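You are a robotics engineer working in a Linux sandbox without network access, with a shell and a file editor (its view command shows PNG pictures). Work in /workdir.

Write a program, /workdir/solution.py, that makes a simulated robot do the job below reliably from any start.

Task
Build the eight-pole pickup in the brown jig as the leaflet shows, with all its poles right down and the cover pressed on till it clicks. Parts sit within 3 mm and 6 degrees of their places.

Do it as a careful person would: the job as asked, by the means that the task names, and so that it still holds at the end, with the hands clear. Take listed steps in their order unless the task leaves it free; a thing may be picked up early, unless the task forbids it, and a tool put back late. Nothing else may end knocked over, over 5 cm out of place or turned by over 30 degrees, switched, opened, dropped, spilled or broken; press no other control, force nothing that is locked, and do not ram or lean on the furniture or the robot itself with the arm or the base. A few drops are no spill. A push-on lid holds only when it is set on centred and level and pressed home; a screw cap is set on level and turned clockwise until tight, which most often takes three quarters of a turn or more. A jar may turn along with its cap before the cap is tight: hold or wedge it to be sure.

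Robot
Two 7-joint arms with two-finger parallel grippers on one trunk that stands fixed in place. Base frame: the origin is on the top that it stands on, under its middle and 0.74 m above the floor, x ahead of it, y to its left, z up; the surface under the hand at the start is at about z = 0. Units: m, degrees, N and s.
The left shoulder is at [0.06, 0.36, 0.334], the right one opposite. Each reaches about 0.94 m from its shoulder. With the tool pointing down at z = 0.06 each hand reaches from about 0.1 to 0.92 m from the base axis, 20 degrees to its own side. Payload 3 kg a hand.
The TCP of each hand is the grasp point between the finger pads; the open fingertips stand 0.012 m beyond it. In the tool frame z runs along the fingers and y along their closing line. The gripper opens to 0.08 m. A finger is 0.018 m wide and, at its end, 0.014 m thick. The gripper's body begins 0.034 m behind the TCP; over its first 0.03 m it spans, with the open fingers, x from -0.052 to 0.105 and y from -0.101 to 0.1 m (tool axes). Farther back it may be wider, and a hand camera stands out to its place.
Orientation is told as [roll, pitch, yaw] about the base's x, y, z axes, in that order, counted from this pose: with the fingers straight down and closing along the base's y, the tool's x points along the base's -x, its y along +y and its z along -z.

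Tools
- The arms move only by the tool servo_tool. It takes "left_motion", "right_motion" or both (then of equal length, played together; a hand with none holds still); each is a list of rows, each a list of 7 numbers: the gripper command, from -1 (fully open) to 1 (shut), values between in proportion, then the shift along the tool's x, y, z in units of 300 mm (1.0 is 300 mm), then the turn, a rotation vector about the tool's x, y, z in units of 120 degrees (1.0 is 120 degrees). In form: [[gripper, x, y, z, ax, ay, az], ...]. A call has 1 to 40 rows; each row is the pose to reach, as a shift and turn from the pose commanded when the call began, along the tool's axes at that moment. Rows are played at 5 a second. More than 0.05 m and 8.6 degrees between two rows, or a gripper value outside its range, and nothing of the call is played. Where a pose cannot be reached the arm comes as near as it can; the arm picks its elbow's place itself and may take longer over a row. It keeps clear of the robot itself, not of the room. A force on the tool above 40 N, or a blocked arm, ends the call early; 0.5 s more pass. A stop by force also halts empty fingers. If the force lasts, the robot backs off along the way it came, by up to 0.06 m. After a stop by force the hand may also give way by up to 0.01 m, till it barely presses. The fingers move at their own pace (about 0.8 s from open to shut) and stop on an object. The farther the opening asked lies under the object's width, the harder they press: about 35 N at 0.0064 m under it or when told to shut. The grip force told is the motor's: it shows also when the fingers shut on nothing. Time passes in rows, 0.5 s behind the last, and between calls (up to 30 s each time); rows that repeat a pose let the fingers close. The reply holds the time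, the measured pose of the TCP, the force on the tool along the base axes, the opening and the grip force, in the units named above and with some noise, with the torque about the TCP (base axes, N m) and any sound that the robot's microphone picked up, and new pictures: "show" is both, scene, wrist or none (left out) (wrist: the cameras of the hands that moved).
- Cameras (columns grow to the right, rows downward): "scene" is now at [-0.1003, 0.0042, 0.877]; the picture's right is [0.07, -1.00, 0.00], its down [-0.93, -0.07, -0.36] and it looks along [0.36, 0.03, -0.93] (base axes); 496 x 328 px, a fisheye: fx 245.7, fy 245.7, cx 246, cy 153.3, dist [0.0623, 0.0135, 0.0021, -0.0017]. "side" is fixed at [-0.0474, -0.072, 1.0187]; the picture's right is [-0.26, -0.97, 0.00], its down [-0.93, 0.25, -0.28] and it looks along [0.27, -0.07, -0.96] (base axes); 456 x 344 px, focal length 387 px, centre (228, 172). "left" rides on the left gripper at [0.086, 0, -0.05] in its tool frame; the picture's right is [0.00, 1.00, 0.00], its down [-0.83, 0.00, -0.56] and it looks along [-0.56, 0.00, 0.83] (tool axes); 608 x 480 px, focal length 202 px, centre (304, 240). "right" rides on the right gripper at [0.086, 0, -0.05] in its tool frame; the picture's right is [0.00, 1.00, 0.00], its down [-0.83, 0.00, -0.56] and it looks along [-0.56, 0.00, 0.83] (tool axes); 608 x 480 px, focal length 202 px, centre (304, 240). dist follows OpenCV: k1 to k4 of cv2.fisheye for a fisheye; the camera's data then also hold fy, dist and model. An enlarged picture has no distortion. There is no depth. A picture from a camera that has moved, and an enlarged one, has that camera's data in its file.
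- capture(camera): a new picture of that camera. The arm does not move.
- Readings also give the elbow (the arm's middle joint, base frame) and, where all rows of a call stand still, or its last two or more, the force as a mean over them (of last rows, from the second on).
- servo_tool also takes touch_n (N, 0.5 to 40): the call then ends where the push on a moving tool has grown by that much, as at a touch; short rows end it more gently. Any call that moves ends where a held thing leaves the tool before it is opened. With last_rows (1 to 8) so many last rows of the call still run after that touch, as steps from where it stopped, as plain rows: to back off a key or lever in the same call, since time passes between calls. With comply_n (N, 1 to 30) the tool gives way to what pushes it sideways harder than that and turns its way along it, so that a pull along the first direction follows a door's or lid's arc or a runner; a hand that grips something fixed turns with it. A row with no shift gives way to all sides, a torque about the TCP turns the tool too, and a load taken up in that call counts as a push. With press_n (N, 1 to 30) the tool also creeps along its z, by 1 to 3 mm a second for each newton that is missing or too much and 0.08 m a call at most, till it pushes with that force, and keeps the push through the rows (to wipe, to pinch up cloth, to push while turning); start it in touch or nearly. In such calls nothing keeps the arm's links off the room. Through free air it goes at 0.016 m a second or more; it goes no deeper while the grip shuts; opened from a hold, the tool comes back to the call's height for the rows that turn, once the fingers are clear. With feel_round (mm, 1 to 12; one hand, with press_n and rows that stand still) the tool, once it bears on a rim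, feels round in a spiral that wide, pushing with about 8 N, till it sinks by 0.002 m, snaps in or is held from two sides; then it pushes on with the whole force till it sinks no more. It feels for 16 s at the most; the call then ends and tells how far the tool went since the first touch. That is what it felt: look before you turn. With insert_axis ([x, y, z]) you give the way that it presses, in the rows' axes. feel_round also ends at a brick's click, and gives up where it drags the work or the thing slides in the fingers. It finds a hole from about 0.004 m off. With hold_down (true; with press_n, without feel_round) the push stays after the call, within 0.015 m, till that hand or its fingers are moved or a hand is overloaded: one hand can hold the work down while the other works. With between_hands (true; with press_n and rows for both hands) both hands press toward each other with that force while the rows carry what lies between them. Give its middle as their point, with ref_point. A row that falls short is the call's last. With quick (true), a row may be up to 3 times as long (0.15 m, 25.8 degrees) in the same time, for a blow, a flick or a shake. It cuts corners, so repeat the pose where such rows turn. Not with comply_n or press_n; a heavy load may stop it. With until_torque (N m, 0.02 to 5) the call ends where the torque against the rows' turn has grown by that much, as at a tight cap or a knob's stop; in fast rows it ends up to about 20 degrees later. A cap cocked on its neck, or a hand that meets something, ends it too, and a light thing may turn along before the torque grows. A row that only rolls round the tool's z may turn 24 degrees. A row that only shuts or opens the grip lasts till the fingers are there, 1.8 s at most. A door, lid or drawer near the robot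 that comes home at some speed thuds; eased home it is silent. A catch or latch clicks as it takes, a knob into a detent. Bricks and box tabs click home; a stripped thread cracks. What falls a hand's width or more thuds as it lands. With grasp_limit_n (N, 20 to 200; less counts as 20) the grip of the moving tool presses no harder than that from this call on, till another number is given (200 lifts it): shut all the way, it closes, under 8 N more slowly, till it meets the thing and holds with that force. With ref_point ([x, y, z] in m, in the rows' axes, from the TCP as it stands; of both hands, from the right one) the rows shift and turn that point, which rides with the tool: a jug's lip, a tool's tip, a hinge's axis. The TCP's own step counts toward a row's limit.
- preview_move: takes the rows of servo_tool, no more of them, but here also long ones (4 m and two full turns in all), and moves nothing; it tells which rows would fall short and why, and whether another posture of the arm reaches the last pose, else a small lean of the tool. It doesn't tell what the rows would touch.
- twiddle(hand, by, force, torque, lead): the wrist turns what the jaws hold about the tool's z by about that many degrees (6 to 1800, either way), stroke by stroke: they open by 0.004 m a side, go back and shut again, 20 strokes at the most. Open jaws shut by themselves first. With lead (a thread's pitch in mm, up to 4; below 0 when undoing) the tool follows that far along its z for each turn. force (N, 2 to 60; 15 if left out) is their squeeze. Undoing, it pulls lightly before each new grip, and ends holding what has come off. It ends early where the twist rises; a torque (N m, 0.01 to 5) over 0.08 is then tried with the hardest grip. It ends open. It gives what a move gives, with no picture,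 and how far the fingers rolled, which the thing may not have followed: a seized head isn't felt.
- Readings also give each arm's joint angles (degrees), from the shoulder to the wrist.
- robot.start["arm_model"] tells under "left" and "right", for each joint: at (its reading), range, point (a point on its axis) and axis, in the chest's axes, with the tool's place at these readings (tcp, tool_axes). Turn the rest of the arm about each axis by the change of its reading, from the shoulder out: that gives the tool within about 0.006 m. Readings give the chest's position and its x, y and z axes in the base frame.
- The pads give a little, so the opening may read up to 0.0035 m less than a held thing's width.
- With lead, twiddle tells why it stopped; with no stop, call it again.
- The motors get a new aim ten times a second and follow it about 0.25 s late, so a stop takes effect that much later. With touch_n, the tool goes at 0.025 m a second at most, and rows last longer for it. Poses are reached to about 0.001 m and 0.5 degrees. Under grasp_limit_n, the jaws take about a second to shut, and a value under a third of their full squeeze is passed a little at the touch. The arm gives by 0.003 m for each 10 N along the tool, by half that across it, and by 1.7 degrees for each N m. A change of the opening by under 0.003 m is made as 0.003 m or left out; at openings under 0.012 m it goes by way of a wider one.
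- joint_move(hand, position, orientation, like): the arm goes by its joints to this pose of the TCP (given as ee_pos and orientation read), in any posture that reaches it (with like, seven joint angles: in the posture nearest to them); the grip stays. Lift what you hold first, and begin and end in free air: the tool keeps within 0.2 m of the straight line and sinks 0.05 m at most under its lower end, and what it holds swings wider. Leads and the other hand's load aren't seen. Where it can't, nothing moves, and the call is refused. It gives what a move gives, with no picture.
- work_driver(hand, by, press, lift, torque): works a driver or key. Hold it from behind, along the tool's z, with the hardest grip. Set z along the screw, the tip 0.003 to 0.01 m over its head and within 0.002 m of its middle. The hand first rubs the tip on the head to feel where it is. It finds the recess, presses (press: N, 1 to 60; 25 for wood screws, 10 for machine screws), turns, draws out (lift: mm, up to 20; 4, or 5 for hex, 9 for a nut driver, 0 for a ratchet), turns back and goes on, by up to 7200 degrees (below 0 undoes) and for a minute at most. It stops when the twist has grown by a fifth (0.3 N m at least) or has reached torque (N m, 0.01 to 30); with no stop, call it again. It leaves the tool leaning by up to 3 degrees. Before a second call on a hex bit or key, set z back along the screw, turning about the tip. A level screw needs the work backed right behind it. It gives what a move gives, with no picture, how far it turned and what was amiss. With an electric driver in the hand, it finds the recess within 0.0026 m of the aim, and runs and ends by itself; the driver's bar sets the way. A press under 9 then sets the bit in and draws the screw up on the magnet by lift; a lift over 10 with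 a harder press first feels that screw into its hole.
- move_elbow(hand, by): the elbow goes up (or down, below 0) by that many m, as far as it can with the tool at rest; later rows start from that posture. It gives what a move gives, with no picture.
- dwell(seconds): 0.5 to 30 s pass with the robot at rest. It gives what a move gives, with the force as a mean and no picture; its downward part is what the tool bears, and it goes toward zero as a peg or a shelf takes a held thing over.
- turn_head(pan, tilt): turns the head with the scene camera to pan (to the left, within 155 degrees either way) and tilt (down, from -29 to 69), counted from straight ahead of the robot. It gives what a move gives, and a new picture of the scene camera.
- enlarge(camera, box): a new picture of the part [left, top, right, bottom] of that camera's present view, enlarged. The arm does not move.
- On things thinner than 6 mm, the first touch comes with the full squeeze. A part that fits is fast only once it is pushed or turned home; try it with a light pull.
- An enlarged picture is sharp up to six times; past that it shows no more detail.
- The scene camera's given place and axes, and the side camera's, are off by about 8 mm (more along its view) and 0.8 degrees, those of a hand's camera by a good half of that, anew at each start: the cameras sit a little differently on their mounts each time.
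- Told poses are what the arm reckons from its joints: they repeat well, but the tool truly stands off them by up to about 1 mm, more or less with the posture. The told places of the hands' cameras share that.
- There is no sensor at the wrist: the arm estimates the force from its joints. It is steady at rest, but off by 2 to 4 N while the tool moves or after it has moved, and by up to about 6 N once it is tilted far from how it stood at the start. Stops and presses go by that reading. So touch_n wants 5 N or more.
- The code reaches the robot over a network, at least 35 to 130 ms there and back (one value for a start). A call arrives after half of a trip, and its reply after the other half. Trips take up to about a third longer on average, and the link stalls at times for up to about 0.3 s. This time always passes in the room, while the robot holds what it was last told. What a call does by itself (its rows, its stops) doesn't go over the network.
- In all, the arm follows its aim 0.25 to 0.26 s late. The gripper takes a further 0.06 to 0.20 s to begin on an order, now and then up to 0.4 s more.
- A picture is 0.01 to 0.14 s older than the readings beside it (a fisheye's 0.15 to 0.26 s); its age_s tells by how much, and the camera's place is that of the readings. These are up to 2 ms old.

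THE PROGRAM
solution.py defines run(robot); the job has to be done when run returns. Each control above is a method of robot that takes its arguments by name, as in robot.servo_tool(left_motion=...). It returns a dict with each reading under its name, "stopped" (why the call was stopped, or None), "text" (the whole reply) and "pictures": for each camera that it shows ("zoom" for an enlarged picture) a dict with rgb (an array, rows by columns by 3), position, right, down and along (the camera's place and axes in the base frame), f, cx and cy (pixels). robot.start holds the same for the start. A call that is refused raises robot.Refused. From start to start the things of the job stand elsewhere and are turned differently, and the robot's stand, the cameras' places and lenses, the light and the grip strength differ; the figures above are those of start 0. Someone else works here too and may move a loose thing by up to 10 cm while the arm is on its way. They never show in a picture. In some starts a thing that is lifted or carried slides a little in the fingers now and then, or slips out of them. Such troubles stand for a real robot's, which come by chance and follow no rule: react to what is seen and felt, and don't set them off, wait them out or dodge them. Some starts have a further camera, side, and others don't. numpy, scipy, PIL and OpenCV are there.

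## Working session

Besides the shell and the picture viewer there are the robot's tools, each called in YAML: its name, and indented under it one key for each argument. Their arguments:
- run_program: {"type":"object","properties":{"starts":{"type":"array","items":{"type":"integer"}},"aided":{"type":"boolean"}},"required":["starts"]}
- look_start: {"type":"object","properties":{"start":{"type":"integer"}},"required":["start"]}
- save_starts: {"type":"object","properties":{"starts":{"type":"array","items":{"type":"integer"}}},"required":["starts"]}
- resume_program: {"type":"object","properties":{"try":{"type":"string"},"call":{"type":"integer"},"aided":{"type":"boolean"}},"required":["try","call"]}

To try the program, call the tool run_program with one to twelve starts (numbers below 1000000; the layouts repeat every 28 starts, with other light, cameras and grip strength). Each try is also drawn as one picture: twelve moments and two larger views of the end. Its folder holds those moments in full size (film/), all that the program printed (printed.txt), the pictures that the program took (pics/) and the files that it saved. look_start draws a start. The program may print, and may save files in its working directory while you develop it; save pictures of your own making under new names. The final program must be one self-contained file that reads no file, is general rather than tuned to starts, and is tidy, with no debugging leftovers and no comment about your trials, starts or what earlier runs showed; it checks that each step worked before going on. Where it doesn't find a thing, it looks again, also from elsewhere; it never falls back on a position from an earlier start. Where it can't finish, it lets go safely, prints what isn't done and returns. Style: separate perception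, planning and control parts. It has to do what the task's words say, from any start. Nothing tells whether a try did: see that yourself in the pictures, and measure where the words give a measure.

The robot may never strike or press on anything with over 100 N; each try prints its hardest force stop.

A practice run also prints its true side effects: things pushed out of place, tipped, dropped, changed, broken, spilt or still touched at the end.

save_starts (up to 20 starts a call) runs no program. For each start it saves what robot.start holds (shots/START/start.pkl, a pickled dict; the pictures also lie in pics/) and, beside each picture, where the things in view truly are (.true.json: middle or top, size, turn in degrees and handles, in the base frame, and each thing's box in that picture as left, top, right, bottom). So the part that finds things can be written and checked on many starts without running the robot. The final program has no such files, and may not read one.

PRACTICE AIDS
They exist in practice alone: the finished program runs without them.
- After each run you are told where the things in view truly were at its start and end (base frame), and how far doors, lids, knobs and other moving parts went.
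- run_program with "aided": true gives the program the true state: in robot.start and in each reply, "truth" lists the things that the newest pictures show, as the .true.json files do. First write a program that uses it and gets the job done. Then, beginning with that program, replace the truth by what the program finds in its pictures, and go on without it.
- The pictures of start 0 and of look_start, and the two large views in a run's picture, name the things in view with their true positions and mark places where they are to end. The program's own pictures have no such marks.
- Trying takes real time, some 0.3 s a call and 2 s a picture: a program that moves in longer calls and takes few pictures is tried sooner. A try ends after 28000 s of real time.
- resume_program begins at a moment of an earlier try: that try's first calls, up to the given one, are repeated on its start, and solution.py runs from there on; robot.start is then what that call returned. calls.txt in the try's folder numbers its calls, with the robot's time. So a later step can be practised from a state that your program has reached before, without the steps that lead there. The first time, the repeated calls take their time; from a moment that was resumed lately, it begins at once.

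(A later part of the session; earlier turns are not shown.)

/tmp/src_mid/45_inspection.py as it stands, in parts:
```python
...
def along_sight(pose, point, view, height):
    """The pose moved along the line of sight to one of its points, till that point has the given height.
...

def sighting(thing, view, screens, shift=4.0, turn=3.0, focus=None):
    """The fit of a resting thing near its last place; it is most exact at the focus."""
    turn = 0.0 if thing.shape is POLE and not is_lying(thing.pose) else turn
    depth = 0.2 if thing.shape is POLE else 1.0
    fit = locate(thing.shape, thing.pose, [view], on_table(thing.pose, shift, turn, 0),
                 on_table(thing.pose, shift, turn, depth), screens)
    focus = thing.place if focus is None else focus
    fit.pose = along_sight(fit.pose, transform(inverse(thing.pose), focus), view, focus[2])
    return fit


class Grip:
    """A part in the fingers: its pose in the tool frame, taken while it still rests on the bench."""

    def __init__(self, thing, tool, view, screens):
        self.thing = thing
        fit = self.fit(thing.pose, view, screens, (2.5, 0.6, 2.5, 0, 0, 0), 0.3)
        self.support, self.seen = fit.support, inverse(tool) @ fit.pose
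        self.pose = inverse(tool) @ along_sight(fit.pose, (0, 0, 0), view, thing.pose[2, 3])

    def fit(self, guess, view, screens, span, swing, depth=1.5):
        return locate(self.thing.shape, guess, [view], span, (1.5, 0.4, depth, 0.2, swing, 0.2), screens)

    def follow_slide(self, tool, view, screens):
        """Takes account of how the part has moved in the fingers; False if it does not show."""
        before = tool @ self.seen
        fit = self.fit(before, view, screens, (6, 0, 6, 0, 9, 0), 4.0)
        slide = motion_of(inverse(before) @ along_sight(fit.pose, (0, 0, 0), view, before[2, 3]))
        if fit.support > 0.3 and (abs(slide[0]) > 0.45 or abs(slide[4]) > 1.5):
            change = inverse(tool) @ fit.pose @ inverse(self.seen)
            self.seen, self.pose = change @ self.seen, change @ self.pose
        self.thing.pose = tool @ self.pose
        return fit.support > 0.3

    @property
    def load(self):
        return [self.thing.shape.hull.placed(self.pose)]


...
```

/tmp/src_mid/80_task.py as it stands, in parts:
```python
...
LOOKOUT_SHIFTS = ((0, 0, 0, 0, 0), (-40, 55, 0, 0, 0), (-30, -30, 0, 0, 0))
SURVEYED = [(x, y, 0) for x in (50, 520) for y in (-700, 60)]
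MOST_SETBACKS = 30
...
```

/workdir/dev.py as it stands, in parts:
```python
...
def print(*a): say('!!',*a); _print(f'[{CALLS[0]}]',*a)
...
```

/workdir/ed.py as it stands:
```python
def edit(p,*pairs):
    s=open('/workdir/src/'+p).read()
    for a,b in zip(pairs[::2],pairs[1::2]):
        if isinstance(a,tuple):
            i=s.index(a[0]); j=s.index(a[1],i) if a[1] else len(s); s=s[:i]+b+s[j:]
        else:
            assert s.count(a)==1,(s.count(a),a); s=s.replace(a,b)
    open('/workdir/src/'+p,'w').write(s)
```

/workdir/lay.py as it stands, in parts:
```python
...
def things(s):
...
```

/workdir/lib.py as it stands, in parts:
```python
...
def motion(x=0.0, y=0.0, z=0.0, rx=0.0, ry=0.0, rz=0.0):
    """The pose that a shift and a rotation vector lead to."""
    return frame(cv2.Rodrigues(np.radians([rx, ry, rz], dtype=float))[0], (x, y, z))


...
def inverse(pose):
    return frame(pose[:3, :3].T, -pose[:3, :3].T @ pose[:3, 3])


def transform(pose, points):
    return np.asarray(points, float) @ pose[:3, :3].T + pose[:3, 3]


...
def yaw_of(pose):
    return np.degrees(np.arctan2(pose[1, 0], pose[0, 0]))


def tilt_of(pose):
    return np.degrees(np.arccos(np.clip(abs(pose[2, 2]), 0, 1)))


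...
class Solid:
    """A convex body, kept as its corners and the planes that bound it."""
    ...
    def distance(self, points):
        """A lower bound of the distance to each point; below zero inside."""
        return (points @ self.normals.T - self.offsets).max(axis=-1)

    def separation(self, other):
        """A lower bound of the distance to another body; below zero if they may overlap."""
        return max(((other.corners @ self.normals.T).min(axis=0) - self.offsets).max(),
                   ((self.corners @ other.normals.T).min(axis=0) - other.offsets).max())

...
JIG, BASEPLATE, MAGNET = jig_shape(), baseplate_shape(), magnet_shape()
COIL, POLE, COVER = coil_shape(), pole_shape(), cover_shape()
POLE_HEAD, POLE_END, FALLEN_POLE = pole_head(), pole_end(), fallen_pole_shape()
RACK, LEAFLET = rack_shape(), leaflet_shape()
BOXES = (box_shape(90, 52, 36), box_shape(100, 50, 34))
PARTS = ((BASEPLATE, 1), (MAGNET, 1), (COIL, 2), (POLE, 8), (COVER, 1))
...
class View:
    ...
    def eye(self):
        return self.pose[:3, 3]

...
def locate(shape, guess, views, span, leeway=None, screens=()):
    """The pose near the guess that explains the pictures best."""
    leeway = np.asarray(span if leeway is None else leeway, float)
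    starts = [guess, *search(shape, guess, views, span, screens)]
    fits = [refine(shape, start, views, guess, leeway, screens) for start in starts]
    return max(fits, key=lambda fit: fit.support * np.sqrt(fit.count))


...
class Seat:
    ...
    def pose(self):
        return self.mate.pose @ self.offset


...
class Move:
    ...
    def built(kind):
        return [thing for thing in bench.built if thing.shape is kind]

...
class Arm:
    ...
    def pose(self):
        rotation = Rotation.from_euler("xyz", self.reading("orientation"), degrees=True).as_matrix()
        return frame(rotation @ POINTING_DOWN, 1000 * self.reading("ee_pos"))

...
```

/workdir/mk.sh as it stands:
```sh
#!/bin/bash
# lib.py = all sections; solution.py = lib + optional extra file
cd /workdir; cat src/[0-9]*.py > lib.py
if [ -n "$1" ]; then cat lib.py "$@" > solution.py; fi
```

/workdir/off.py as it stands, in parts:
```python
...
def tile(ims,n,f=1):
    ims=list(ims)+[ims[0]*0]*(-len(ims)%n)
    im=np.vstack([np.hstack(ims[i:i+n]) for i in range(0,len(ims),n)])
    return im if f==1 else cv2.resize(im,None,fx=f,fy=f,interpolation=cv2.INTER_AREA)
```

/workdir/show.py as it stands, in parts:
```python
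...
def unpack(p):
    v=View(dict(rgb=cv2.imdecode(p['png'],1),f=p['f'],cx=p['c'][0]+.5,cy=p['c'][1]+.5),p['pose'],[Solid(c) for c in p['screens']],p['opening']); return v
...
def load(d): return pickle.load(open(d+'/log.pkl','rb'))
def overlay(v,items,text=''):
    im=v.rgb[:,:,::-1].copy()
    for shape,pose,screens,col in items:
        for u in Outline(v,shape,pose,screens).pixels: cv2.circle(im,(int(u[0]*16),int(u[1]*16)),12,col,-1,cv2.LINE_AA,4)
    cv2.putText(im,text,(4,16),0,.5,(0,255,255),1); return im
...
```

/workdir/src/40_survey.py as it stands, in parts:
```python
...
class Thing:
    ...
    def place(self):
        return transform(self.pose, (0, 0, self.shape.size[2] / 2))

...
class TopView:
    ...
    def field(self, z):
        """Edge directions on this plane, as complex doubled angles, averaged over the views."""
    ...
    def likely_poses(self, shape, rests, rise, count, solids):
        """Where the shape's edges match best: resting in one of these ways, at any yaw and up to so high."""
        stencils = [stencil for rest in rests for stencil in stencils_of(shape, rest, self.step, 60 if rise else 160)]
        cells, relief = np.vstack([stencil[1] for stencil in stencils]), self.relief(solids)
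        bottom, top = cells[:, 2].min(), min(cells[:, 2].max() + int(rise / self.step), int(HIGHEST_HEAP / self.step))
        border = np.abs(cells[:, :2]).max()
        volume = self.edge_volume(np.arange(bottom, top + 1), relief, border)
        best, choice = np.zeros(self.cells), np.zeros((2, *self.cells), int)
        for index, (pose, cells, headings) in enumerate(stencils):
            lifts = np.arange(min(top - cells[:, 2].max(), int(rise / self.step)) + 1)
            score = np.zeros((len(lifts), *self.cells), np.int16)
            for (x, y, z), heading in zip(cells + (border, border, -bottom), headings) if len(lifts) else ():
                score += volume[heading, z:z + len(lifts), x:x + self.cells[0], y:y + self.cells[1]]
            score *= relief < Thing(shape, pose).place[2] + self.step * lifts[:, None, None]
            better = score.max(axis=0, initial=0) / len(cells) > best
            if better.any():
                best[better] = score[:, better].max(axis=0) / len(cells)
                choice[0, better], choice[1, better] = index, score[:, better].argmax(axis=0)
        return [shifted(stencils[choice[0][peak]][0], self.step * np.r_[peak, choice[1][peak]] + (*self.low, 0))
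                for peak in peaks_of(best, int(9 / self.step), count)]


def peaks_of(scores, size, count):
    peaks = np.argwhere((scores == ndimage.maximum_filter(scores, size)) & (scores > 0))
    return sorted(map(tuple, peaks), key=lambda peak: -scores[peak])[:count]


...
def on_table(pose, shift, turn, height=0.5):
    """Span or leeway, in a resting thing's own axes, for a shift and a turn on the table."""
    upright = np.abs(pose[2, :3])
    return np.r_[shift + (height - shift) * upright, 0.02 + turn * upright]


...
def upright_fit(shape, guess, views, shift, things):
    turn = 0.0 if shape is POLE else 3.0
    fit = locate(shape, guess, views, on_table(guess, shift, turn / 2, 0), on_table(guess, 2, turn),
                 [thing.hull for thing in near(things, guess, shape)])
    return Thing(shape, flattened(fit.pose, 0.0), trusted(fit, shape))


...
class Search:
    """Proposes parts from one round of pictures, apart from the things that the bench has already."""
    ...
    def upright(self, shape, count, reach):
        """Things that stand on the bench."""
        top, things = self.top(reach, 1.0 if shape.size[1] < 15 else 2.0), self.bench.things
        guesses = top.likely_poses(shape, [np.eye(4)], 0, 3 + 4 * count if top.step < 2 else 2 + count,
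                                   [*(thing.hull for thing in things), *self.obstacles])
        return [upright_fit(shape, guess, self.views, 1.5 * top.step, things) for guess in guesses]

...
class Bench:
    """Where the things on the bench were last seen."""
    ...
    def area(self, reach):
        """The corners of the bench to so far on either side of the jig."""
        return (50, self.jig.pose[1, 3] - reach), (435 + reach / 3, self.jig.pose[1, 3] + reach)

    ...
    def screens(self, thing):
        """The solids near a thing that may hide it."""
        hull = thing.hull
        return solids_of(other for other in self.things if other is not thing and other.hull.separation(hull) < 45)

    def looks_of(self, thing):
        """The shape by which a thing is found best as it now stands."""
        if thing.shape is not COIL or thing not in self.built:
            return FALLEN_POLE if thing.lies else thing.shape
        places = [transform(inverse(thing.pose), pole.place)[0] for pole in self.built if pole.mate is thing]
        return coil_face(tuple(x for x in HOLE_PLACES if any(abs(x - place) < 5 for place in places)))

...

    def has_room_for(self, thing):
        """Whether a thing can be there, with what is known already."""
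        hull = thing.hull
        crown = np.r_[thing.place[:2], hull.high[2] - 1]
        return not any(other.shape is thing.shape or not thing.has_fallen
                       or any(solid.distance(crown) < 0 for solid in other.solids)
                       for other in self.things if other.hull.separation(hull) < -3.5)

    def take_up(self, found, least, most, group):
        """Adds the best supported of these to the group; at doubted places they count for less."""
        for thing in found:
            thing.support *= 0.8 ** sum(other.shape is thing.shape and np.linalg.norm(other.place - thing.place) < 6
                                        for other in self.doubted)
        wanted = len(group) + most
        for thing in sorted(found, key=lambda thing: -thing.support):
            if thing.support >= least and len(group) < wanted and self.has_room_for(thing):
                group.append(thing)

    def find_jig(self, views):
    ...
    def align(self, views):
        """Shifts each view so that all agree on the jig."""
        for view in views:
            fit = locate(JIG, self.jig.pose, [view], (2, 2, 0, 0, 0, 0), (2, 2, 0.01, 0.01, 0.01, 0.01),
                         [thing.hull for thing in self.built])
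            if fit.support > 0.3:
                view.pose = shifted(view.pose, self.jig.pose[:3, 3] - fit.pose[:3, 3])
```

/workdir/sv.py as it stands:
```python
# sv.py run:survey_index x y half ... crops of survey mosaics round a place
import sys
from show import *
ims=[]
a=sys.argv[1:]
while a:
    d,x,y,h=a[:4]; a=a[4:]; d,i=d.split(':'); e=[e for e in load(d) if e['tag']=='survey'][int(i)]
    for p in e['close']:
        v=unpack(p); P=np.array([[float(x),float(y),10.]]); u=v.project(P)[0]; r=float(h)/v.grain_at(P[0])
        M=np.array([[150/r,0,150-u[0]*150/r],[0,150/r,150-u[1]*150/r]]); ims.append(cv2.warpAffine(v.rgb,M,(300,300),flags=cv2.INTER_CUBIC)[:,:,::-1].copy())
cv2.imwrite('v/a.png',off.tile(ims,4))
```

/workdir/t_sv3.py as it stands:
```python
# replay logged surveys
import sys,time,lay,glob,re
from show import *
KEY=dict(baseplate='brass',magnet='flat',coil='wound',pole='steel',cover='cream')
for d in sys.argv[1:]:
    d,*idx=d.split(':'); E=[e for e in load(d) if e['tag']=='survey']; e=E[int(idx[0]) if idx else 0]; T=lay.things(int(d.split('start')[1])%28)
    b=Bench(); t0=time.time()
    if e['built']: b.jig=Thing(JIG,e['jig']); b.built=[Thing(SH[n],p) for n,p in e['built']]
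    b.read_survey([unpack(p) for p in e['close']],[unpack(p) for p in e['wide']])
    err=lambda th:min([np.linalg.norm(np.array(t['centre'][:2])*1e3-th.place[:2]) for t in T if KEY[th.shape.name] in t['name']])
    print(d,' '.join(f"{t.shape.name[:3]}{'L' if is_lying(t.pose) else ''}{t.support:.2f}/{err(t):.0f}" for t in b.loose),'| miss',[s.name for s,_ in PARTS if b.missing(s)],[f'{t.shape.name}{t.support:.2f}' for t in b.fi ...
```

```bash
cd /workdir; cat > /tmp/e1.py <<'EOF'
from ed import edit
edit('40_survey.py',
('    def has_room_for(self, thing):','    def take_up('),
'''    def has_room_for(self, thing):
        """Whether a thing can be there, with what is known already."""
        def is_in_the_way(other):
            if other.shape is thing.shape or not thing.has_fallen:
                return True
            in_a_hole = thing.shape is POLE and tilt_of(thing.pose) < 10 and other.shape in (COIL, COVER, RACK)
            return not in_a_hole and any(solid.distance(thing.place) < 1 for solid in other.solids)

        hull = thing.hull
        return hull.low[2] > -3 and not any(other.hull.separation(hull) < -3.5 and is_in_the_way(other) for other in self.things)

''')
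EOF
PYTHONPATH=. python /tmp/e1.py; ./mk.sh; sed -i "s/is_lying(t.pose)/t.has_fallen/" t_sv3.py
export OMP_NUM_THREADS=1; ls -d runs/018_start* runs/020_start* runs/021_start* runs/019*| tr '\n' ' ' > /tmp/l; (python t_sv3.py $(ls -d runs/018_start* runs/019* runs/020_start1* ) > /tmp/o1 2>&1 &  python t_sv3.py $(ls -d runs/020_start[23]* runs/021_start*) > /tmp/o2 2>&1; wait); cat /tmp/o1 /tmp/o2 | sed 's/pol0\./p/g; s/\/0 / /g' | cut -c6-230
```

```text
018_start13 cov0.72 bas0.50/1 coi0.63/2 mag0.65/1 p70/2 p66/1 p62/1 p59/1 p58/2 p57/2 p54/2 p54/1 coi0.48/3 | miss [] ['rack0.65', 'box0.56', 'box0.50'] 26s
018_start14 cov0.72/1 bas0.74/1 coi0.72/1 coi0.68 mag0.70 p66 p65 p64 p61 p60/1 p58 p54 p52/1 | miss [] ['rack0.67', 'box0.48', 'box0.58'] 14s
018_start15 cov0.63/1 bas0.71/1 coi0.72/1 coi0.72/1 mag0.51/1 p68 p67/1 p63/1 p63/130 p61/1 p61/151 p60/225 p59/105 | miss [] ['rack0.70', 'box0.52', 'box0.58'] 15s
018_start16 cov0.71/1 bas0.72/1 coi0.61/1 mag0.66/1 p72 p67/1 p66 p65 p65 p65 p63/50 p61 coi0.41 | miss [] ['rack0.62', 'box0.47', 'box0.47'] 26s
018_start17 cov0.70/1 bas0.73 coi0.69 coi0.61 mag0.62 p69 p68 p65 p65 p64/1 p64 p61/1 p59/1 | miss [] ['rack0.66', 'box0.53', 'box0.52'] 16s
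018_start18 cov0.75 bas0.68 coi0.69 coi0.66 mag0.60/1 p69 p68 p65 p62/1 p61 p58 p57 p50/114 | miss [] ['rack0.66', 'box0.58', 'box0.57'] 15s
018_start19 cov0.67/1 bas0.72/1 coi0.66/1 coi0.62/1 mag0.79/1 p67 p65/1 p65/178 p64/1 p57/127 p57/161 p53/1 p49/1 | miss [] ['rack0.65', 'box0.46', 'box0.58'] 15s
018_start20 cov0.75 bas0.66 coi0.74 coi0.62/1 mag0.67 p76 p75/1 p73/1 p72/1 p71/1 p71/1 p66/1 p62/1 | miss [] ['rack0.68', 'box0.52', 'box0.59'] 15s
back (most recent call last):
e "/workdir/t_sv3.py", line 6, in <module>
,*idx=d.split(':'); E=[e for e in load(d) if e['tag']=='survey']; e=E[int(idx[0]) if idx else 0]; T=lay.things(int(d.split('start')[1])%28)
                                  ~~~~^^^
e "/workdir/show.py", line 11, in load
ef load(d): return pickle.load(open(d+'/log.pkl','rb'))
                               ~~~~^^^^^^^^^^^^^^^^^^^
otFoundError: [Errno 2] No such file or directory: 'runs/019_start0/log.pkl'
020_start2 cov0.69/1 bas0.65/1 coi0.65/1 coi0.58/1 mag0.60 p63/1 p61/1 p58/1 p58/1 p57/1 p56/66 p56 p52/1 | miss [] ['rack0.62', 'box0.46'] 15s
020_start21 cov0.69 bas0.54/1 coi0.71 coi0.67/1 mag0.70 p64/1 p64/1 p61/1 p61/1 p60/1 p54/1 p49/1 p48/73 | miss [] ['rack0.69', 'box0.50', 'box0.52'] 15s
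020_start22 cov0.69/1 bas0.62/2 coi0.61/1 coi0.59/2 mag0.62/1 p61/1 p59/49 p50/200 p50/116 p47/150 p47/176 p47/34 polL0.50/2 | miss [] ['rack0.62', 'box0.46', 'box0.55'] 17s
020_start23 cov0.69 bas0.65 coi0.72 coi0.69 mag0.81/1 p68 p66/93 p63 p62/1 p62 p61 p58/126 p58/1 | miss [] ['rack0.66', 'box0.51', 'box0.52'] 15s
020_start24 cov0.73/1 bas0.71/1 coi0.67/1 coi0.53 mag0.80 p66/74 p63 p62 p60/1 p60/1 p58 p58/42 p50/113 | miss [] ['rack0.69', 'box0.47', 'box0.57'] 15s
020_start25 cov0.66/2 bas0.63/2 coi0.69/3 coi0.50/2 mag0.71/2 p68/78 p66/3 p61/2 p61/3 p60/2 p56/2 p48/178 polL0.48/2 | miss [] ['rack0.66', 'box0.44', 'box0.50'] 18s
020_start26 cov0.72/1 bas0.71/1 coi0.73 coi0.70 mag0.74 p73/1 p73/66 p69 p69/1 p67/1 p67/1 p64/86 p61/1 | miss [] ['rack0.67', 'box0.54', 'box0.58'] 15s
020_start3 cov0.66 bas0.62/1 coi0.64/1 coi0.64 mag0.65/1 p66/1 p64/1 p63/1 p61 p59 p59/1 p53/1 p52/1 | miss [] ['rack0.70', 'box0.46', 'box0.50'] 15s
021_start28 cov0.70/2 bas0.70/1 coi0.64/2 coi0.48/2 mag0.60/2 p75/1 p75/2 p72/2 p72/2 p66/2 p66/2 p62/224 p57/176 | miss [] ['rack0.74', 'box0.57', 'box0.58'] 16s
021_start29 cov0.70/1 bas0.61 coi0.67 coi0.61/1 mag0.64/1 p69 p68/1 p66/1 p65 p63 p61/1 p58/178 p55/193 | miss [] ['rack0.63', 'box0.46', 'box0.35'] 15s
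021_start34 cov0.76/1 bas0.71/1 coi0.75 coi0.71/1 mag0.74/1 p75 p72 p71/1 p67/157 p64/1 p62/270 p60/155 p51/288 | miss [] ['rack0.66', 'box0.56', 'box0.56'] 16s
021_start35 cov0.67 bas0.74/1 coi0.71 coi0.68/1 mag0.79/1 p75/1 p71/1 p66 p64 p63/1 p62 p62/1 p61/1 | miss [] ['rack0.67', 'box0.56', 'box0.60'] 15s
021_start36 cov0.73/1 bas0.72/1 coi0.74 coi0.72/1 mag0.79 p69 p69/132 p66 p65/1 p65 p62/1 p59 p56/218 | miss [] ['rack0.69', 'box0.57', 'box0.62'] 14s
021_start37 cov0.69/1 bas0.64 coi0.71 coi0.71/1 mag0.81/1 p72/77 p70 p69/155 p67 p66/91 p65/137 p63 p56/80 | miss [] ['rack0.65', 'box0.58', 'box0.67'] 14s
021_start38 cov0.69/1 bas0.70/1 coi0.69/1 coi0.58/1 mag0.69/1 p70/1 p70/1 p68/1 p67/1 p66/1 p63/1 p56/167 p56/1 | miss [] ['rack0.68', 'box0.52', 'box0.63'] 14s
021_start39 cov0.65/1 bas0.64/1 coi0.74/1 coi0.65/1 mag0.73/1 p67/163 p64/142 p63/1 p63/112 p60/1 p59/1 p57/1 p56/84 | miss [] ['rack0.67', 'box0.54', 'box0.55'] 14s
021_start44 cov0.71/1 bas0.68/1 coi0.60/1 mag0.67 p64/1 p62/1 p61/1 p59/50 p58/1 p57/1 p53/1 p53/1 coi0.34/169 | miss [] ['rack0.63', 'box0.51', 'box0.64'] 26s
021_start46 cov0.66/1 bas0.65/1 coi0.69/1 coi0.66/1 mag0.71/1 p69 p63 p63/1 p62/1 p60/1 p57 p56/1 p49/115 | miss [] ['rack0.69', 'box0.46', 'box0.47'] 15s
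```

```bash
cd /workdir; python -c "
import lay
for t in lay.things(16):
    if 'wound' in t['name']: print(t['centre'],t['yaw'])
"; grep -m3 SURVEY runs/021_start44/trace.txt | cut -c1-330;  grep -m1 SURVEY runs/018_start16/trace.txt | cut -c1-330
```

```text
[0.096, -0.21, 0.006] 22.0
[0.375, -0.407, 0.006] 106.0
[45] SURVEY True (324.11,-195.18,0.00) yaw 90.17 tilt [0.   0.01] [('cover', 330.0, -60.0, 8.0, 0.7), ('baseplate', 204.0, -54.0, 9.0, 0.7), ('coil', 374.0, -406.0, 6.0, 0.63), ('magnet', 300.0, -396.0, 3.0, 0.69), ('pole', 249.0, -258.0, 12.0, 0.67), ('pole', 373.0, -195.0, 12.0, 0.63), ('pole', 374.0, -131.0, 12.0, 0.61), ('po
[145] SURVEY True (324.79,-195.35,-0.00) yaw 89.79 tilt [0.01 0.02] [('cover', 330.0, -60.0, 8.0, 0.71), ('coil', 96.0, -210.0, 6.0, 0.52), ('pole', 374.0, -195.0, 12.0, 0.64), ('pole', 250.0, -258.0, 12.0, 0.63), ('pole', 387.0, -298.0, 12.0, 0.61), ('pole', 302.0, -304.0, 12.0, 0.6), ('pole', 219.0, -182.0, 12.0, 0.6), ('pole'
[316] SURVEY True (325.34,-195.33,-0.00) yaw 89.93 tilt [ 0.01 -0.  ] [('cover', 331.0, -60.0, 8.0, 0.64), ('pole', 373.0, -267.0, 12.0, 0.65), ('pole', 273.0, -235.0, 12.0, 0.52), ('pole', 400.0, -166.0, 5.0, 0.37), ('pole', 236.0, -167.0, 5.0, 0.32), ('pole', 239.0, -159.0, 5.0, 0.29), ('rack', 427.0, -250.0, 4.0, 0.64), ('box
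[45] SURVEY True (324.61,-195.52,0.00) yaw 90.12 tilt [ 0. -0.] [('cover', 330.0, -60.0, 8.0, 0.72), ('baseplate', 204.0, -54.0, 9.0, 0.72), ('coil', 96.0, -210.0, 6.0, 0.42), ('magnet', 300.0, -397.0, 3.0, 0.67), ('pole', 250.0, -258.0, 12.0, 0.69), ('pole', 218.0, -182.0, 12.0, 0.66), ('pole', 302.0, -304.0, 12.0, 0.64), ('pol
```

```bash
cd /workdir; python sv.py runs/021_start44:0 96 -210 70 runs/018_start16:0 96 -210 70
```

```text
(no output)
```

View /workdir/v/a.png

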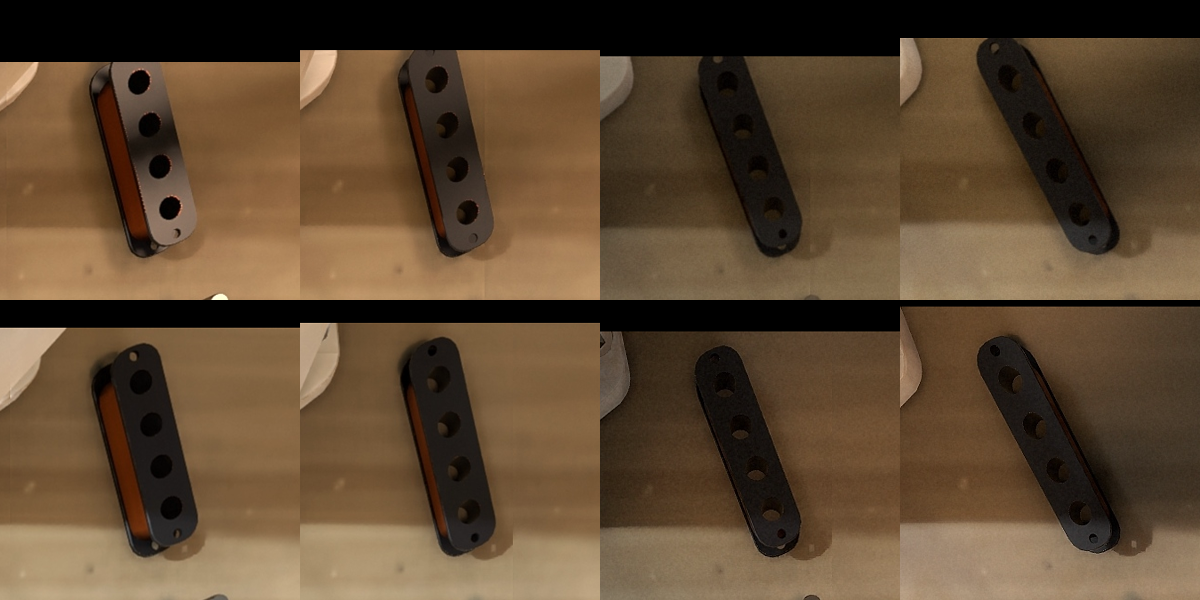

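```bash
cd /workdir; cat > /tmp/t.py <<'EOF'
from show import *
for d in ('021_start44','018_start16','018_start13'):
    e=[e for e in load('runs/'+d) if e['tag']=='survey'][0]; V=[unpack(p) for p in e['close']]
    b=Bench(); b.find_jig(V); b.align(V); S=Search(b,V,[])
    for f in S.upright(COIL,2,260):
        print(d,f.place.round(),round(f.support,2))
        if f.support>0.25:
          for v in V:
            g=locate(COIL,f.pose,[v],(3,3,0,0,0,1),(3,3,.01,.01,.01,2)); print('     ',round(g.support,2),g.count,(g.pose-f.pose)[:2,3])
EOF
PYTHONPATH=. OMP_NUM_THREADS=1 python /tmp/t.py
```

```text
Traceback (most recent call last):
  File "/tmp/t.py", line 1, in <module>
    from show import *
  File "/workdir/show.py", line 2, in <module>
    import sys,pickle,off
  File "/workdir/off.py", line 1, in <module>
    import pickle,cv2,numpy as np
ModuleNotFoundError: No module named 'cv2'
```

```bash
cd /workdir; cat > py <<'EOF'
#!/bin/bash
cd /workdir; PYTHONPATH=/workdir:$PYTHONPATH OMP_NUM_THREADS=1 exec python "$@"
EOF
chmod +x py; ./py /tmp/t.py
```

```text
021_start44 [ 374. -406.    6.] 0.6
      0.76 325 [ 0.33 -0.12]
      0.77 323 [0.01 0.08]
      0.69 364 [-0.39 -0.13]
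      0.65 330 [-0.37  0.79]
021_start44 [ 468. -254.    6.] 0.26
      0.31 329 [2.8  0.49]
      0.22 327 [-1.11 -2.8 ]
      0.29 323 [-0.77 -2.3 ]
      0.31 327 [-1.71 -0.16]
021_start44 [ 468. -234.    6.] 0.26
      0.34 329 [2.69 0.47]
      0.22 319 [-1.17 -0.13]
      0.29 323 [-0.77 -0.53]
      0.29 327 [-1.76 -0.88]
021_start44 [ 468. -265.    6.] 0.26
      0.3 329 [2.73 2.89]
      0.23 327 [-1.12  4.08]
      0.29 324 [-0.84 -3.77]
      0.3 327 [-1.81  1.1 ]
018_start16 [ 374. -407.    6.] 0.61
      0.78 325 [-0.33 -0.05]
      0.76 323 [-0.56  0.3 ]
      0.81 364 [0.23 0.03]
      0.78 330 [ 0.47 -0.48]
018_start16 [  96. -210.    6.] 0.41
      0.56 284 [-0.57  0.84]
      0.61 325 [-0.55  0.92]
      0.59 327 [ 0.04 -0.61]
      0.54 327 [-0.17 -0.56]
018_start16 [ 468. -246.    6.] 0.25
018_start16 [ 468. -236.    6.] 0.24
018_start13 [ 254. -394.    6.] 0.63
      0.65 325 [ 0.21 -0.41]
      0.8 347 [ 0.21 -0.14]
      0.63 322 [-0.17  0.66]
      0.65 329 [-0.12  1.23]
018_start13 [ 131. -223.    6.] 0.43
      0.68 330 [-0.37 -0.26]
      0.71 327 [-0.31 -0.4 ]
      0.64 324 [0.49 0.04]
      0.58 363 [0.64 0.34]
018_start13 [ 384. -226.    6.] 0.21
018_start13 [ 384. -226.    6.] 0.21
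```

```bash
cd /workdir; cat > /tmp/e1.py <<'EOF'
from ed import edit
edit('40_survey.py',
'3 + 4 * count if top.step < 2 else 2 + count,','4 + 4 * count,',
'return (50, self.jig.pose[1, 3] - reach)','return (36, self.jig.pose[1, 3] - reach)')
edit('80_task.py','for x in (50, 520) for y','for x in (35, 495) for y')

edit('45_inspection.py',
('def sighting(','class Grip:'),
'''def sighting(thing, view, screens, shift=4.0, turn=3.0, focus=None):
    """The fit of a resting thing near its last place; it is most exact at the focus."""
    turn, depth = (0.0, 0.2) if thing.shape is POLE else (4 * turn, 0.3) if thing.shape is FALLEN_POLE else (turn, 1.0)
    span, leeway = on_table(thing.pose, shift, turn, 0), on_table(thing.pose, shift, turn, depth)
    if thing.has_fallen and thing.place[2] > 6:
        leeway[3:5] = leeway[3:5].clip(4.0)
    fit = locate(thing.shape, thing.pose, [view], span, leeway, screens)
    focus = thing.place if focus is None else focus
    fit.pose = along_sight(fit.pose, transform(inverse(thing.pose), focus), view, focus[2])
    return fit


''')
EOF
./py /tmp/e1.py; ./mk.sh; ./py t_sv3.py runs/021_start44 | cut -c1-200; cat > /tmp/t.py <<'EOF'
from show import *
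import glob
for d in sorted(glob.glob('runs/021_start*')):
    L=load(d); print(d,[(e['truth']['name'][:5],np.round(np.array(e['truth']['centre'])*1e3).tolist(),e['truth'].get('tilt')) for e in L if e['tag']=='visit'])
EOF
./py /tmp/t.py
```

```text
runs/021_start44 cov0.71/1 bas0.68/1 coi0.60/1 mag0.67/0 pol0.64/1 pol0.62/1 pol0.61/1 pol0.59/50 pol0.58/1 pol0.57/1 pol0.53/1 pol0.53/1 coi0.34/169 | miss [] ['rack0.63', 'box0.51', 'box0.64'] 31s
runs/021_start28 [('brass', [266.0, -241.0, 19.0], 16), ('steel', [337.0, -301.0, 5.0], 90), ('steel', [158.0, -113.0, 5.0], 90)]
runs/021_start29 [('steel', [390.0, -143.0, 5.0], 90), ('steel', [382.0, -189.0, 5.0], 90)]
runs/021_start34 [('steel', [338.0, -171.0, 28.0], 0), ('steel', [375.0, -279.0, 5.0], 90), ('steel', [393.0, -179.0, 5.0], 90), ('steel', [373.0, -216.0, 12.0], 139)]
runs/021_start35 [('steel', [359.0, -280.0, 5.0], 90), ('steel', [322.0, -277.0, 5.0], 90), ('steel', [272.0, -176.0, 5.0], 90), ('steel', [337.0, -289.0, 5.0], 90), ('steel', [247.0, -190.0, 5.0], 90)]
runs/021_start36 [('steel', [333.0, -172.0, 19.0], 90), ('steel', [389.0, -146.0, 5.0], 90), ('steel', [373.0, -191.0, 5.0], 90), ('steel', [251.0, -95.0, 5.0], 90)]
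runs/021_start37 [('steel', [327.0, -206.0, 21.0], 90), ('steel', [375.0, -193.0, 5.0], 90), ('steel', [241.0, -218.0, 5.0], 90)]
runs/021_start38 [('steel', [359.0, -298.0, 5.0], 90), ('steel', [227.0, -208.0, 5.0], 90), ('steel', [264.0, -148.0, 5.0], 90), ('steel', [275.0, -314.0, 5.0], 90)]
runs/021_start39 [('steel', [345.0, -305.0, 5.0], 90), ('steel', [280.0, -303.0, 5.0], 90), ('steel', [265.0, -196.0, 5.0], 90), ('steel', [265.0, -174.0, 5.0], 90), ('steel', [404.0, -232.0, 15.0], 90)]
runs/021_start44 [('steel', [402.0, -166.0, 5.0], 90), ('steel', [320.0, -219.0, 46.0], 0), ('steel', [238.0, -165.0, 5.0], 90)]
runs/021_start46 [('steel', [375.0, -220.0, 11.0], 133), ('steel', [254.0, -188.0, 5.0], 90), ('steel', [263.0, -153.0, 5.0], 90), ('steel', [337.0, -193.0, 28.0], 0)]
```

```bash
cd /workdir; cat > /tmp/t.py <<'EOF'
from show import *
for d in ('021_start44',):
    e=[e for e in load('runs/'+d) if e['tag']=='survey'][0]; V=[unpack(p) for p in e['close']]
    b=Bench(); b.find_jig(V); P=[v.pose.copy() for v in V]; b.align(V); S=Search(b,V,[]); print([(v.pose-p)[:3,3] for v,p in zip(V,P)])
    top=S.top(260,2.0)
    G=top.likely_poses(COIL,[np.eye(4)],0,100,[]); print([(k,g[:2,3],yaw_of(g)) for k,g in enumerate(G) if np.linalg.norm(g[:2,3]-(96,-210))<25])
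    f=upright_fit(COIL,motion(96,-210,0,rz=22),V,3,[]); print(f.place,f.support)
    for v in V:
        g=locate(COIL,f.pose,[v],(4,4,0,0,0,1),(3,3,.01,.01,.01,2)); print('     ',round(g.support,2),g.count,(g.pose-f.pose)[:2,3])
    im=np.abs(top.field(12.0)); cv2.imwrite('v/a.png',cv2.resize(np.uint8(im*400).clip(0,255),None,fx=3,fy=3))
EOF
./py /tmp/t.py
```

```text
[array([0.04, 0.  , 0.  ]), array([-0.02,  0.02,  0.  ]), array([-0.08,  0.02,  0.  ]), array([0.08, 0.03, 0.  ])]
[(14, array([  96.  , -209.17]), np.float64(21.176470588235293)), (35, array([ 112.  , -203.17]), np.float64(21.176470588235293)), (72, array([  78.  , -217.17]), np.float64(21.176470588235293)), (87, array([  86.  , -213.17]), np.float64(21.176470588235293))]
[  95.87 -210.56    6.  ] 0.483563265414356
      0.64 281 [-0.57  0.46]
      0.66 307 [-0.27  0.35]
      0.49 310 [-0.28  0.63]
      0.48 319 [-0.04 -0.42]
```

```bash
cd /workdir; cat > /tmp/e1.py <<'EOF'
from ed import edit
edit('40_survey.py',
'for peak in peaks_of(best, int(9 / self.step), count)]','for peak in peaks_of(best, int(min(1.2 * shape.size[1], 26) / self.step), count)]',
'4 + 4 * count,','6 + 4 * count,')
EOF
./py /tmp/e1.py; ./mk.sh; ./py t_sv3.py runs/021_start44 runs/018_start13 | cut -c1-200;  cat > t_vis.py <<'EOF'
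# close looks at fallen things, from the survey's pose
from ds import *
import t_pl2
for d in sorted(glob.glob('runs/021_start*')):
    b=t_pl2.bench(d[-2:]+'a'); out=[]
    for e in load(d):
        if e['tag']!='visit': continue
        c=np.array(e['truth']['centre'])*1e3; th=min(b.loose,key=lambda t:np.linalg.norm(t.place-c))
        if np.linalg.norm(th.place-c)>7: continue
        v=unpack(e['views'][0]); L=Thing(b.looks_of(th),th.pose); f=sighting(L,v,b.screens(th)); n=Thing(th.shape,f.pose)
        ax=th.pose[:3,2]; e0,e1=th.place-c,n.place-c
        out.append(f"{f.support:.2f}:{e0@ax:.1f},{np.linalg.norm(e0-ax*(e0@ax)):.1f}>{e1@ax:.1f},{np.linalg.norm(e1-ax*(e1@ax)):.1f} a{np.degrees(np.arccos(min(1,abs(ax@n.pose[:3,2])))):.0f}")
    print(d[-2:],' | '.join(out))
EOF
cat > t_pl2.py <<'EOF'
import pickle,sys,time
from lib import *
np.set_printoptions(suppress=True,precision=0,linewidth=200)
SH={s.name:s for s,_ in PARTS}
def bench(n):
    d=pickle.load(open(f'benches/{n}.pkl','rb')); b=Bench()
    b.jig=Thing(JIG,d['jig']); b.loose=[Thing(SH[n],p) for n,p in d['loose']]; b.built=[Thing(SH[n],p) for n,p in d['built']]
    for t in b.built:
        if t.shape is POLE: t.mate=min((c for c in b.built if c.shape is COIL),key=lambda c:abs(transform(inverse(c.pose),t.place)[1]))
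        else: t.mate=b.jig if t.shape is BASEPLATE else b.built[0]
    b.fixtures=[Thing([s for s in (RACK,*BOXES) if (s.size==z).all()][0],p) for z,p in d['fixtures']]
    b.leaflets=[Thing(LEAFLET,p) for p in d['leaflets']]; b.guitar=[Solid(c) for c in d['guitar']]
    return b
EOF
(./py t_sv4.py a r > /tmp/o1 2>&1 &  ./py t_sv4.py b > /tmp/o2 2>&1; wait); cat /tmp/o1 /tmp/o2 | grep -E "MISS|X|rror"; ./py t_vis.py
```

```text
runs/021_start44 cov0.71/1 bas0.68/1 coi0.60/1 coi0.48/1 mag0.67/0 pol0.64/1 pol0.62/1 pol0.61/1 pol0.59/50 pol0.58/1 pol0.57/1 pol0.53/1 pol0.53/1 | miss [] ['rack0.63', 'box0.51', 'box0.64'] 22s
runs/018_start13 cov0.72/0 bas0.50/1 coi0.63/2 mag0.65/1 pol0.70/2 pol0.66/1 pol0.62/1 pol0.59/1 pol0.58/2 pol0.57/2 pol0.54/2 pol0.54/1 coi0.48/3 | miss [] ['rack0.65', 'box0.56', 'box0.50'] 33s
34a pol0.41/0/t0 pol0.53/1/t90 pol0.50/0/t90 pol0.65/0/t2 polX0.29/117/t90 | MISS pol[373, -216, 12]t139 3 49s
37a pol0.57/1/t90 pol0.57/1/t90 polX0.38/13/t90 | MISS pol[327, -206, 21]t90 3 37s
46a pol0.54/1/t90 pol0.47/1/t90 polX0.38/108/t90 polX0.37/98/t90 | MISS pol[375, -220, 11]t133 pol[337, -193, 28]t0 3 19s
28b coi0.40/1/t0 cov0.71/0/t16 bas0.70/2/t15 magX0.51/205/t41 pol0.46/2/t90 pol0.43/1/t90 polX0.34/10/t90 | MISS mag[276, -181, 21]t6 pol[370, -130, 12]t0 3 87s
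34b pol0.43/0/t0 pol0.39/0/t0 cov0.67/1/t20 pol0.52/1/t90 pol0.41/1/t90 pol0.66/1/t42 polX0.30/9/t90 | MISS pol[338, -171, 28]t0 3 56s
36b cov0.65/1/t4 coi0.57/1/t9 pol0.50/3/t90 polX0.41/10/t90 polX0.31/18/t90 polX0.28/56/t90 | MISS pol[335, -176, 19]t90 pol[389, -146, 5]t90 pol[373, -191, 5]t90 3 71s
37b mag0.76/0/t1 pol0.59/1/t90 pol0.57/0/t90 pol0.55/0/t90 polX0.47/172/t33 | MISS pol[327, -206, 21]t90 3 64s
46b pol0.55/1/t90 pol0.51/1/t90 polX0.37/111/t90 pol0.66/0/t1 | MISS pol[375, -220, 11]t133 3 40s
28 0.78:-1.1,1.4>-0.9,0.4 a1 | 0.79:1.1,0.1>-0.2,0.8 a0 | 0.57:1.1,0.3>0.0,0.3 a0
29 0.64:0.7,0.4>0.5,0.6 a0 | 0.73:-0.1,0.3>-0.4,0.3 a0
34 0.75:0.2,0.2>0.2,0.2 a1 | 0.74:-0.2,0.2>-0.0,0.3 a0 | 0.78:0.5,0.5>0.6,0.8 a4
35 0.60:-0.0,0.2>-0.6,0.3 a1 | 0.27:0.7,4.4>-3.2,4.8 a6 | 0.80:0.8,1.2>-0.0,0.7 a0 | 0.66:0.1,0.5>-0.1,0.2 a0 | 0.64:0.3,0.9>-0.2,0.3 a0
36 0.48:-0.6,1.0>0.2,1.0 a1 | 0.43:-0.5,0.5>-0.3,0.4 a0 | 0.58:-0.7,0.2>-0.3,0.2 a0 | 0.72:-0.0,3.0>0.1,0.2 a2
37 0.38:0.3,0.6>0.1,0.6 a0 | 0.61:-0.9,0.2>-0.4,1.0 a0
38 0.68:0.6,0.6>1.2,0.4 a0 | 0.69:0.5,0.3>0.4,0.5 a1 | 0.83:0.2,0.5>0.2,0.3 a0 | 0.62:-0.2,0.3>0.0,0.5 a0
39 0.01:-0.6,0.7>-1.4,5.0 a9 | 0.78:-0.8,0.2>-0.2,0.1 a1 | 0.63:-0.1,0.2>0.0,0.3 a1 | 0.54:-0.7,0.3>-0.6,0.1 a0 | 0.32:0.9,3.4>0.1,4.5 a2
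44 0.58:-0.1,0.5>-0.0,0.2 a0 | 0.74:0.1,0.3>0.0,0.7 a1 | 0.60:0.3,0.2>0.5,0.2 a0
46 0.60:0.8,0.0>0.4,0.3 a0 | 0.58:-0.6,0.2>-0.2,0.1 a0
```

```bash
cd /workdir; cat > /tmp/t.py <<'EOF'
from ds import *
import t_pl2
for n in ('46a','46b','34a','37a'):
    b=t_pl2.bench(n); print(n,[(t.place.round().tolist(),round(tilt_of(t.pose))) for t in b.loose if t.has_fallen],[(t.shape.name,t.place.round().tolist()) for t in b.loose+b.fixtures if t.shape is not POLE],len(b.built))
ims=[]
for d,c0 in (('35',(322,-277,5)),('39',(345,-305,5)),('39',(404,-232,15))):
    b=t_pl2.bench(d+'a')
    for e in load('runs/021_start'+d):
        if e['tag']=='visit' and np.linalg.norm(np.array(e['truth']['centre'])*1e3-c0)<3:
            th=min(b.loose,key=lambda t:np.linalg.norm(t.place-c0)); v=unpack(e['views'][0]); f=sighting(Thing(FALLEN_POLE,th.pose),v,b.screens(th),7)
            print(f.support,Thing(POLE,f.pose).place-c0)
            ims.append(overlay(v,[(FALLEN_POLE,th.pose,[],(0,255,0)),(FALLEN_POLE,f.pose,[],(255,0,255))]))
cv2.imwrite('v/a.png',off.tile(ims,3))
EOF
./py /tmp/t.py
```

```text
46a [([262.0, -153.0, 5.0], 90), ([253.0, -188.0, 5.0], 90), ([383.0, -98.0, 5.0], 90), ([380.0, -76.0, 5.0], 90)] [('cover', [333.0, -92.0, 8.0]), ('coil', [269.0, -251.0, 6.0]), ('coil', [414.0, -61.0, 6.0]), ('rack', [426.0, -250.0, 4.0]), ('box', [224.0, -459.0, 18.0]), ('box', [299.0, -575.0, 17.0])] 2
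46b [([262.0, -153.0, 5.0], 90), ([253.0, -188.0, 5.0], 90), ([382.0, -93.0, 5.0], 90), ([337.0, -193.0, 28.0], 1)] [('cover', [332.0, -92.0, 8.0]), ('coil', [269.0, -251.0, 6.0]), ('coil', [414.0, -61.0, 6.0]), ('rack', [426.0, -250.0, 4.0]), ('box', [224.0, -460.0, 18.0]), ('box', [299.0, -575.0, 17.0])] 2
34a [([393.0, -179.0, 5.0], 90), ([375.0, -279.0, 5.0], 90), ([338.0, -171.0, 28.0], 2), ([404.0, -63.0, 5.0], 90)] [('cover', [353.0, -75.0, 8.0]), ('coil', [449.0, -83.0, 6.0]), ('rack', [427.0, -250.0, 4.0]), ('box', [225.0, -460.0, 18.0]), ('box', [300.0, -575.0, 17.0])] 3
37a [([240.0, -218.0, 5.0], 90), ([374.0, -193.0, 5.0], 90), ([367.0, -192.0, 16.0], 90)] [('cover', [363.0, -74.0, 8.0]), ('coil', [449.0, -106.0, 6.0]), ('coil', [230.0, -358.0, 6.0]), ('magnet', [333.0, -287.0, 3.0]), ('rack', [427.0, -250.0, 4.0]), ('box', [224.0, -460.0, 18.0]), ('box', [299.0, -576.0, 17.0])] 1
0.2987569466264908 [-1. -1. -0.]
0.01157204721536295 [ 2. -4.  0.]
0.37755194221115923 [ 1. -3. -3.]
```

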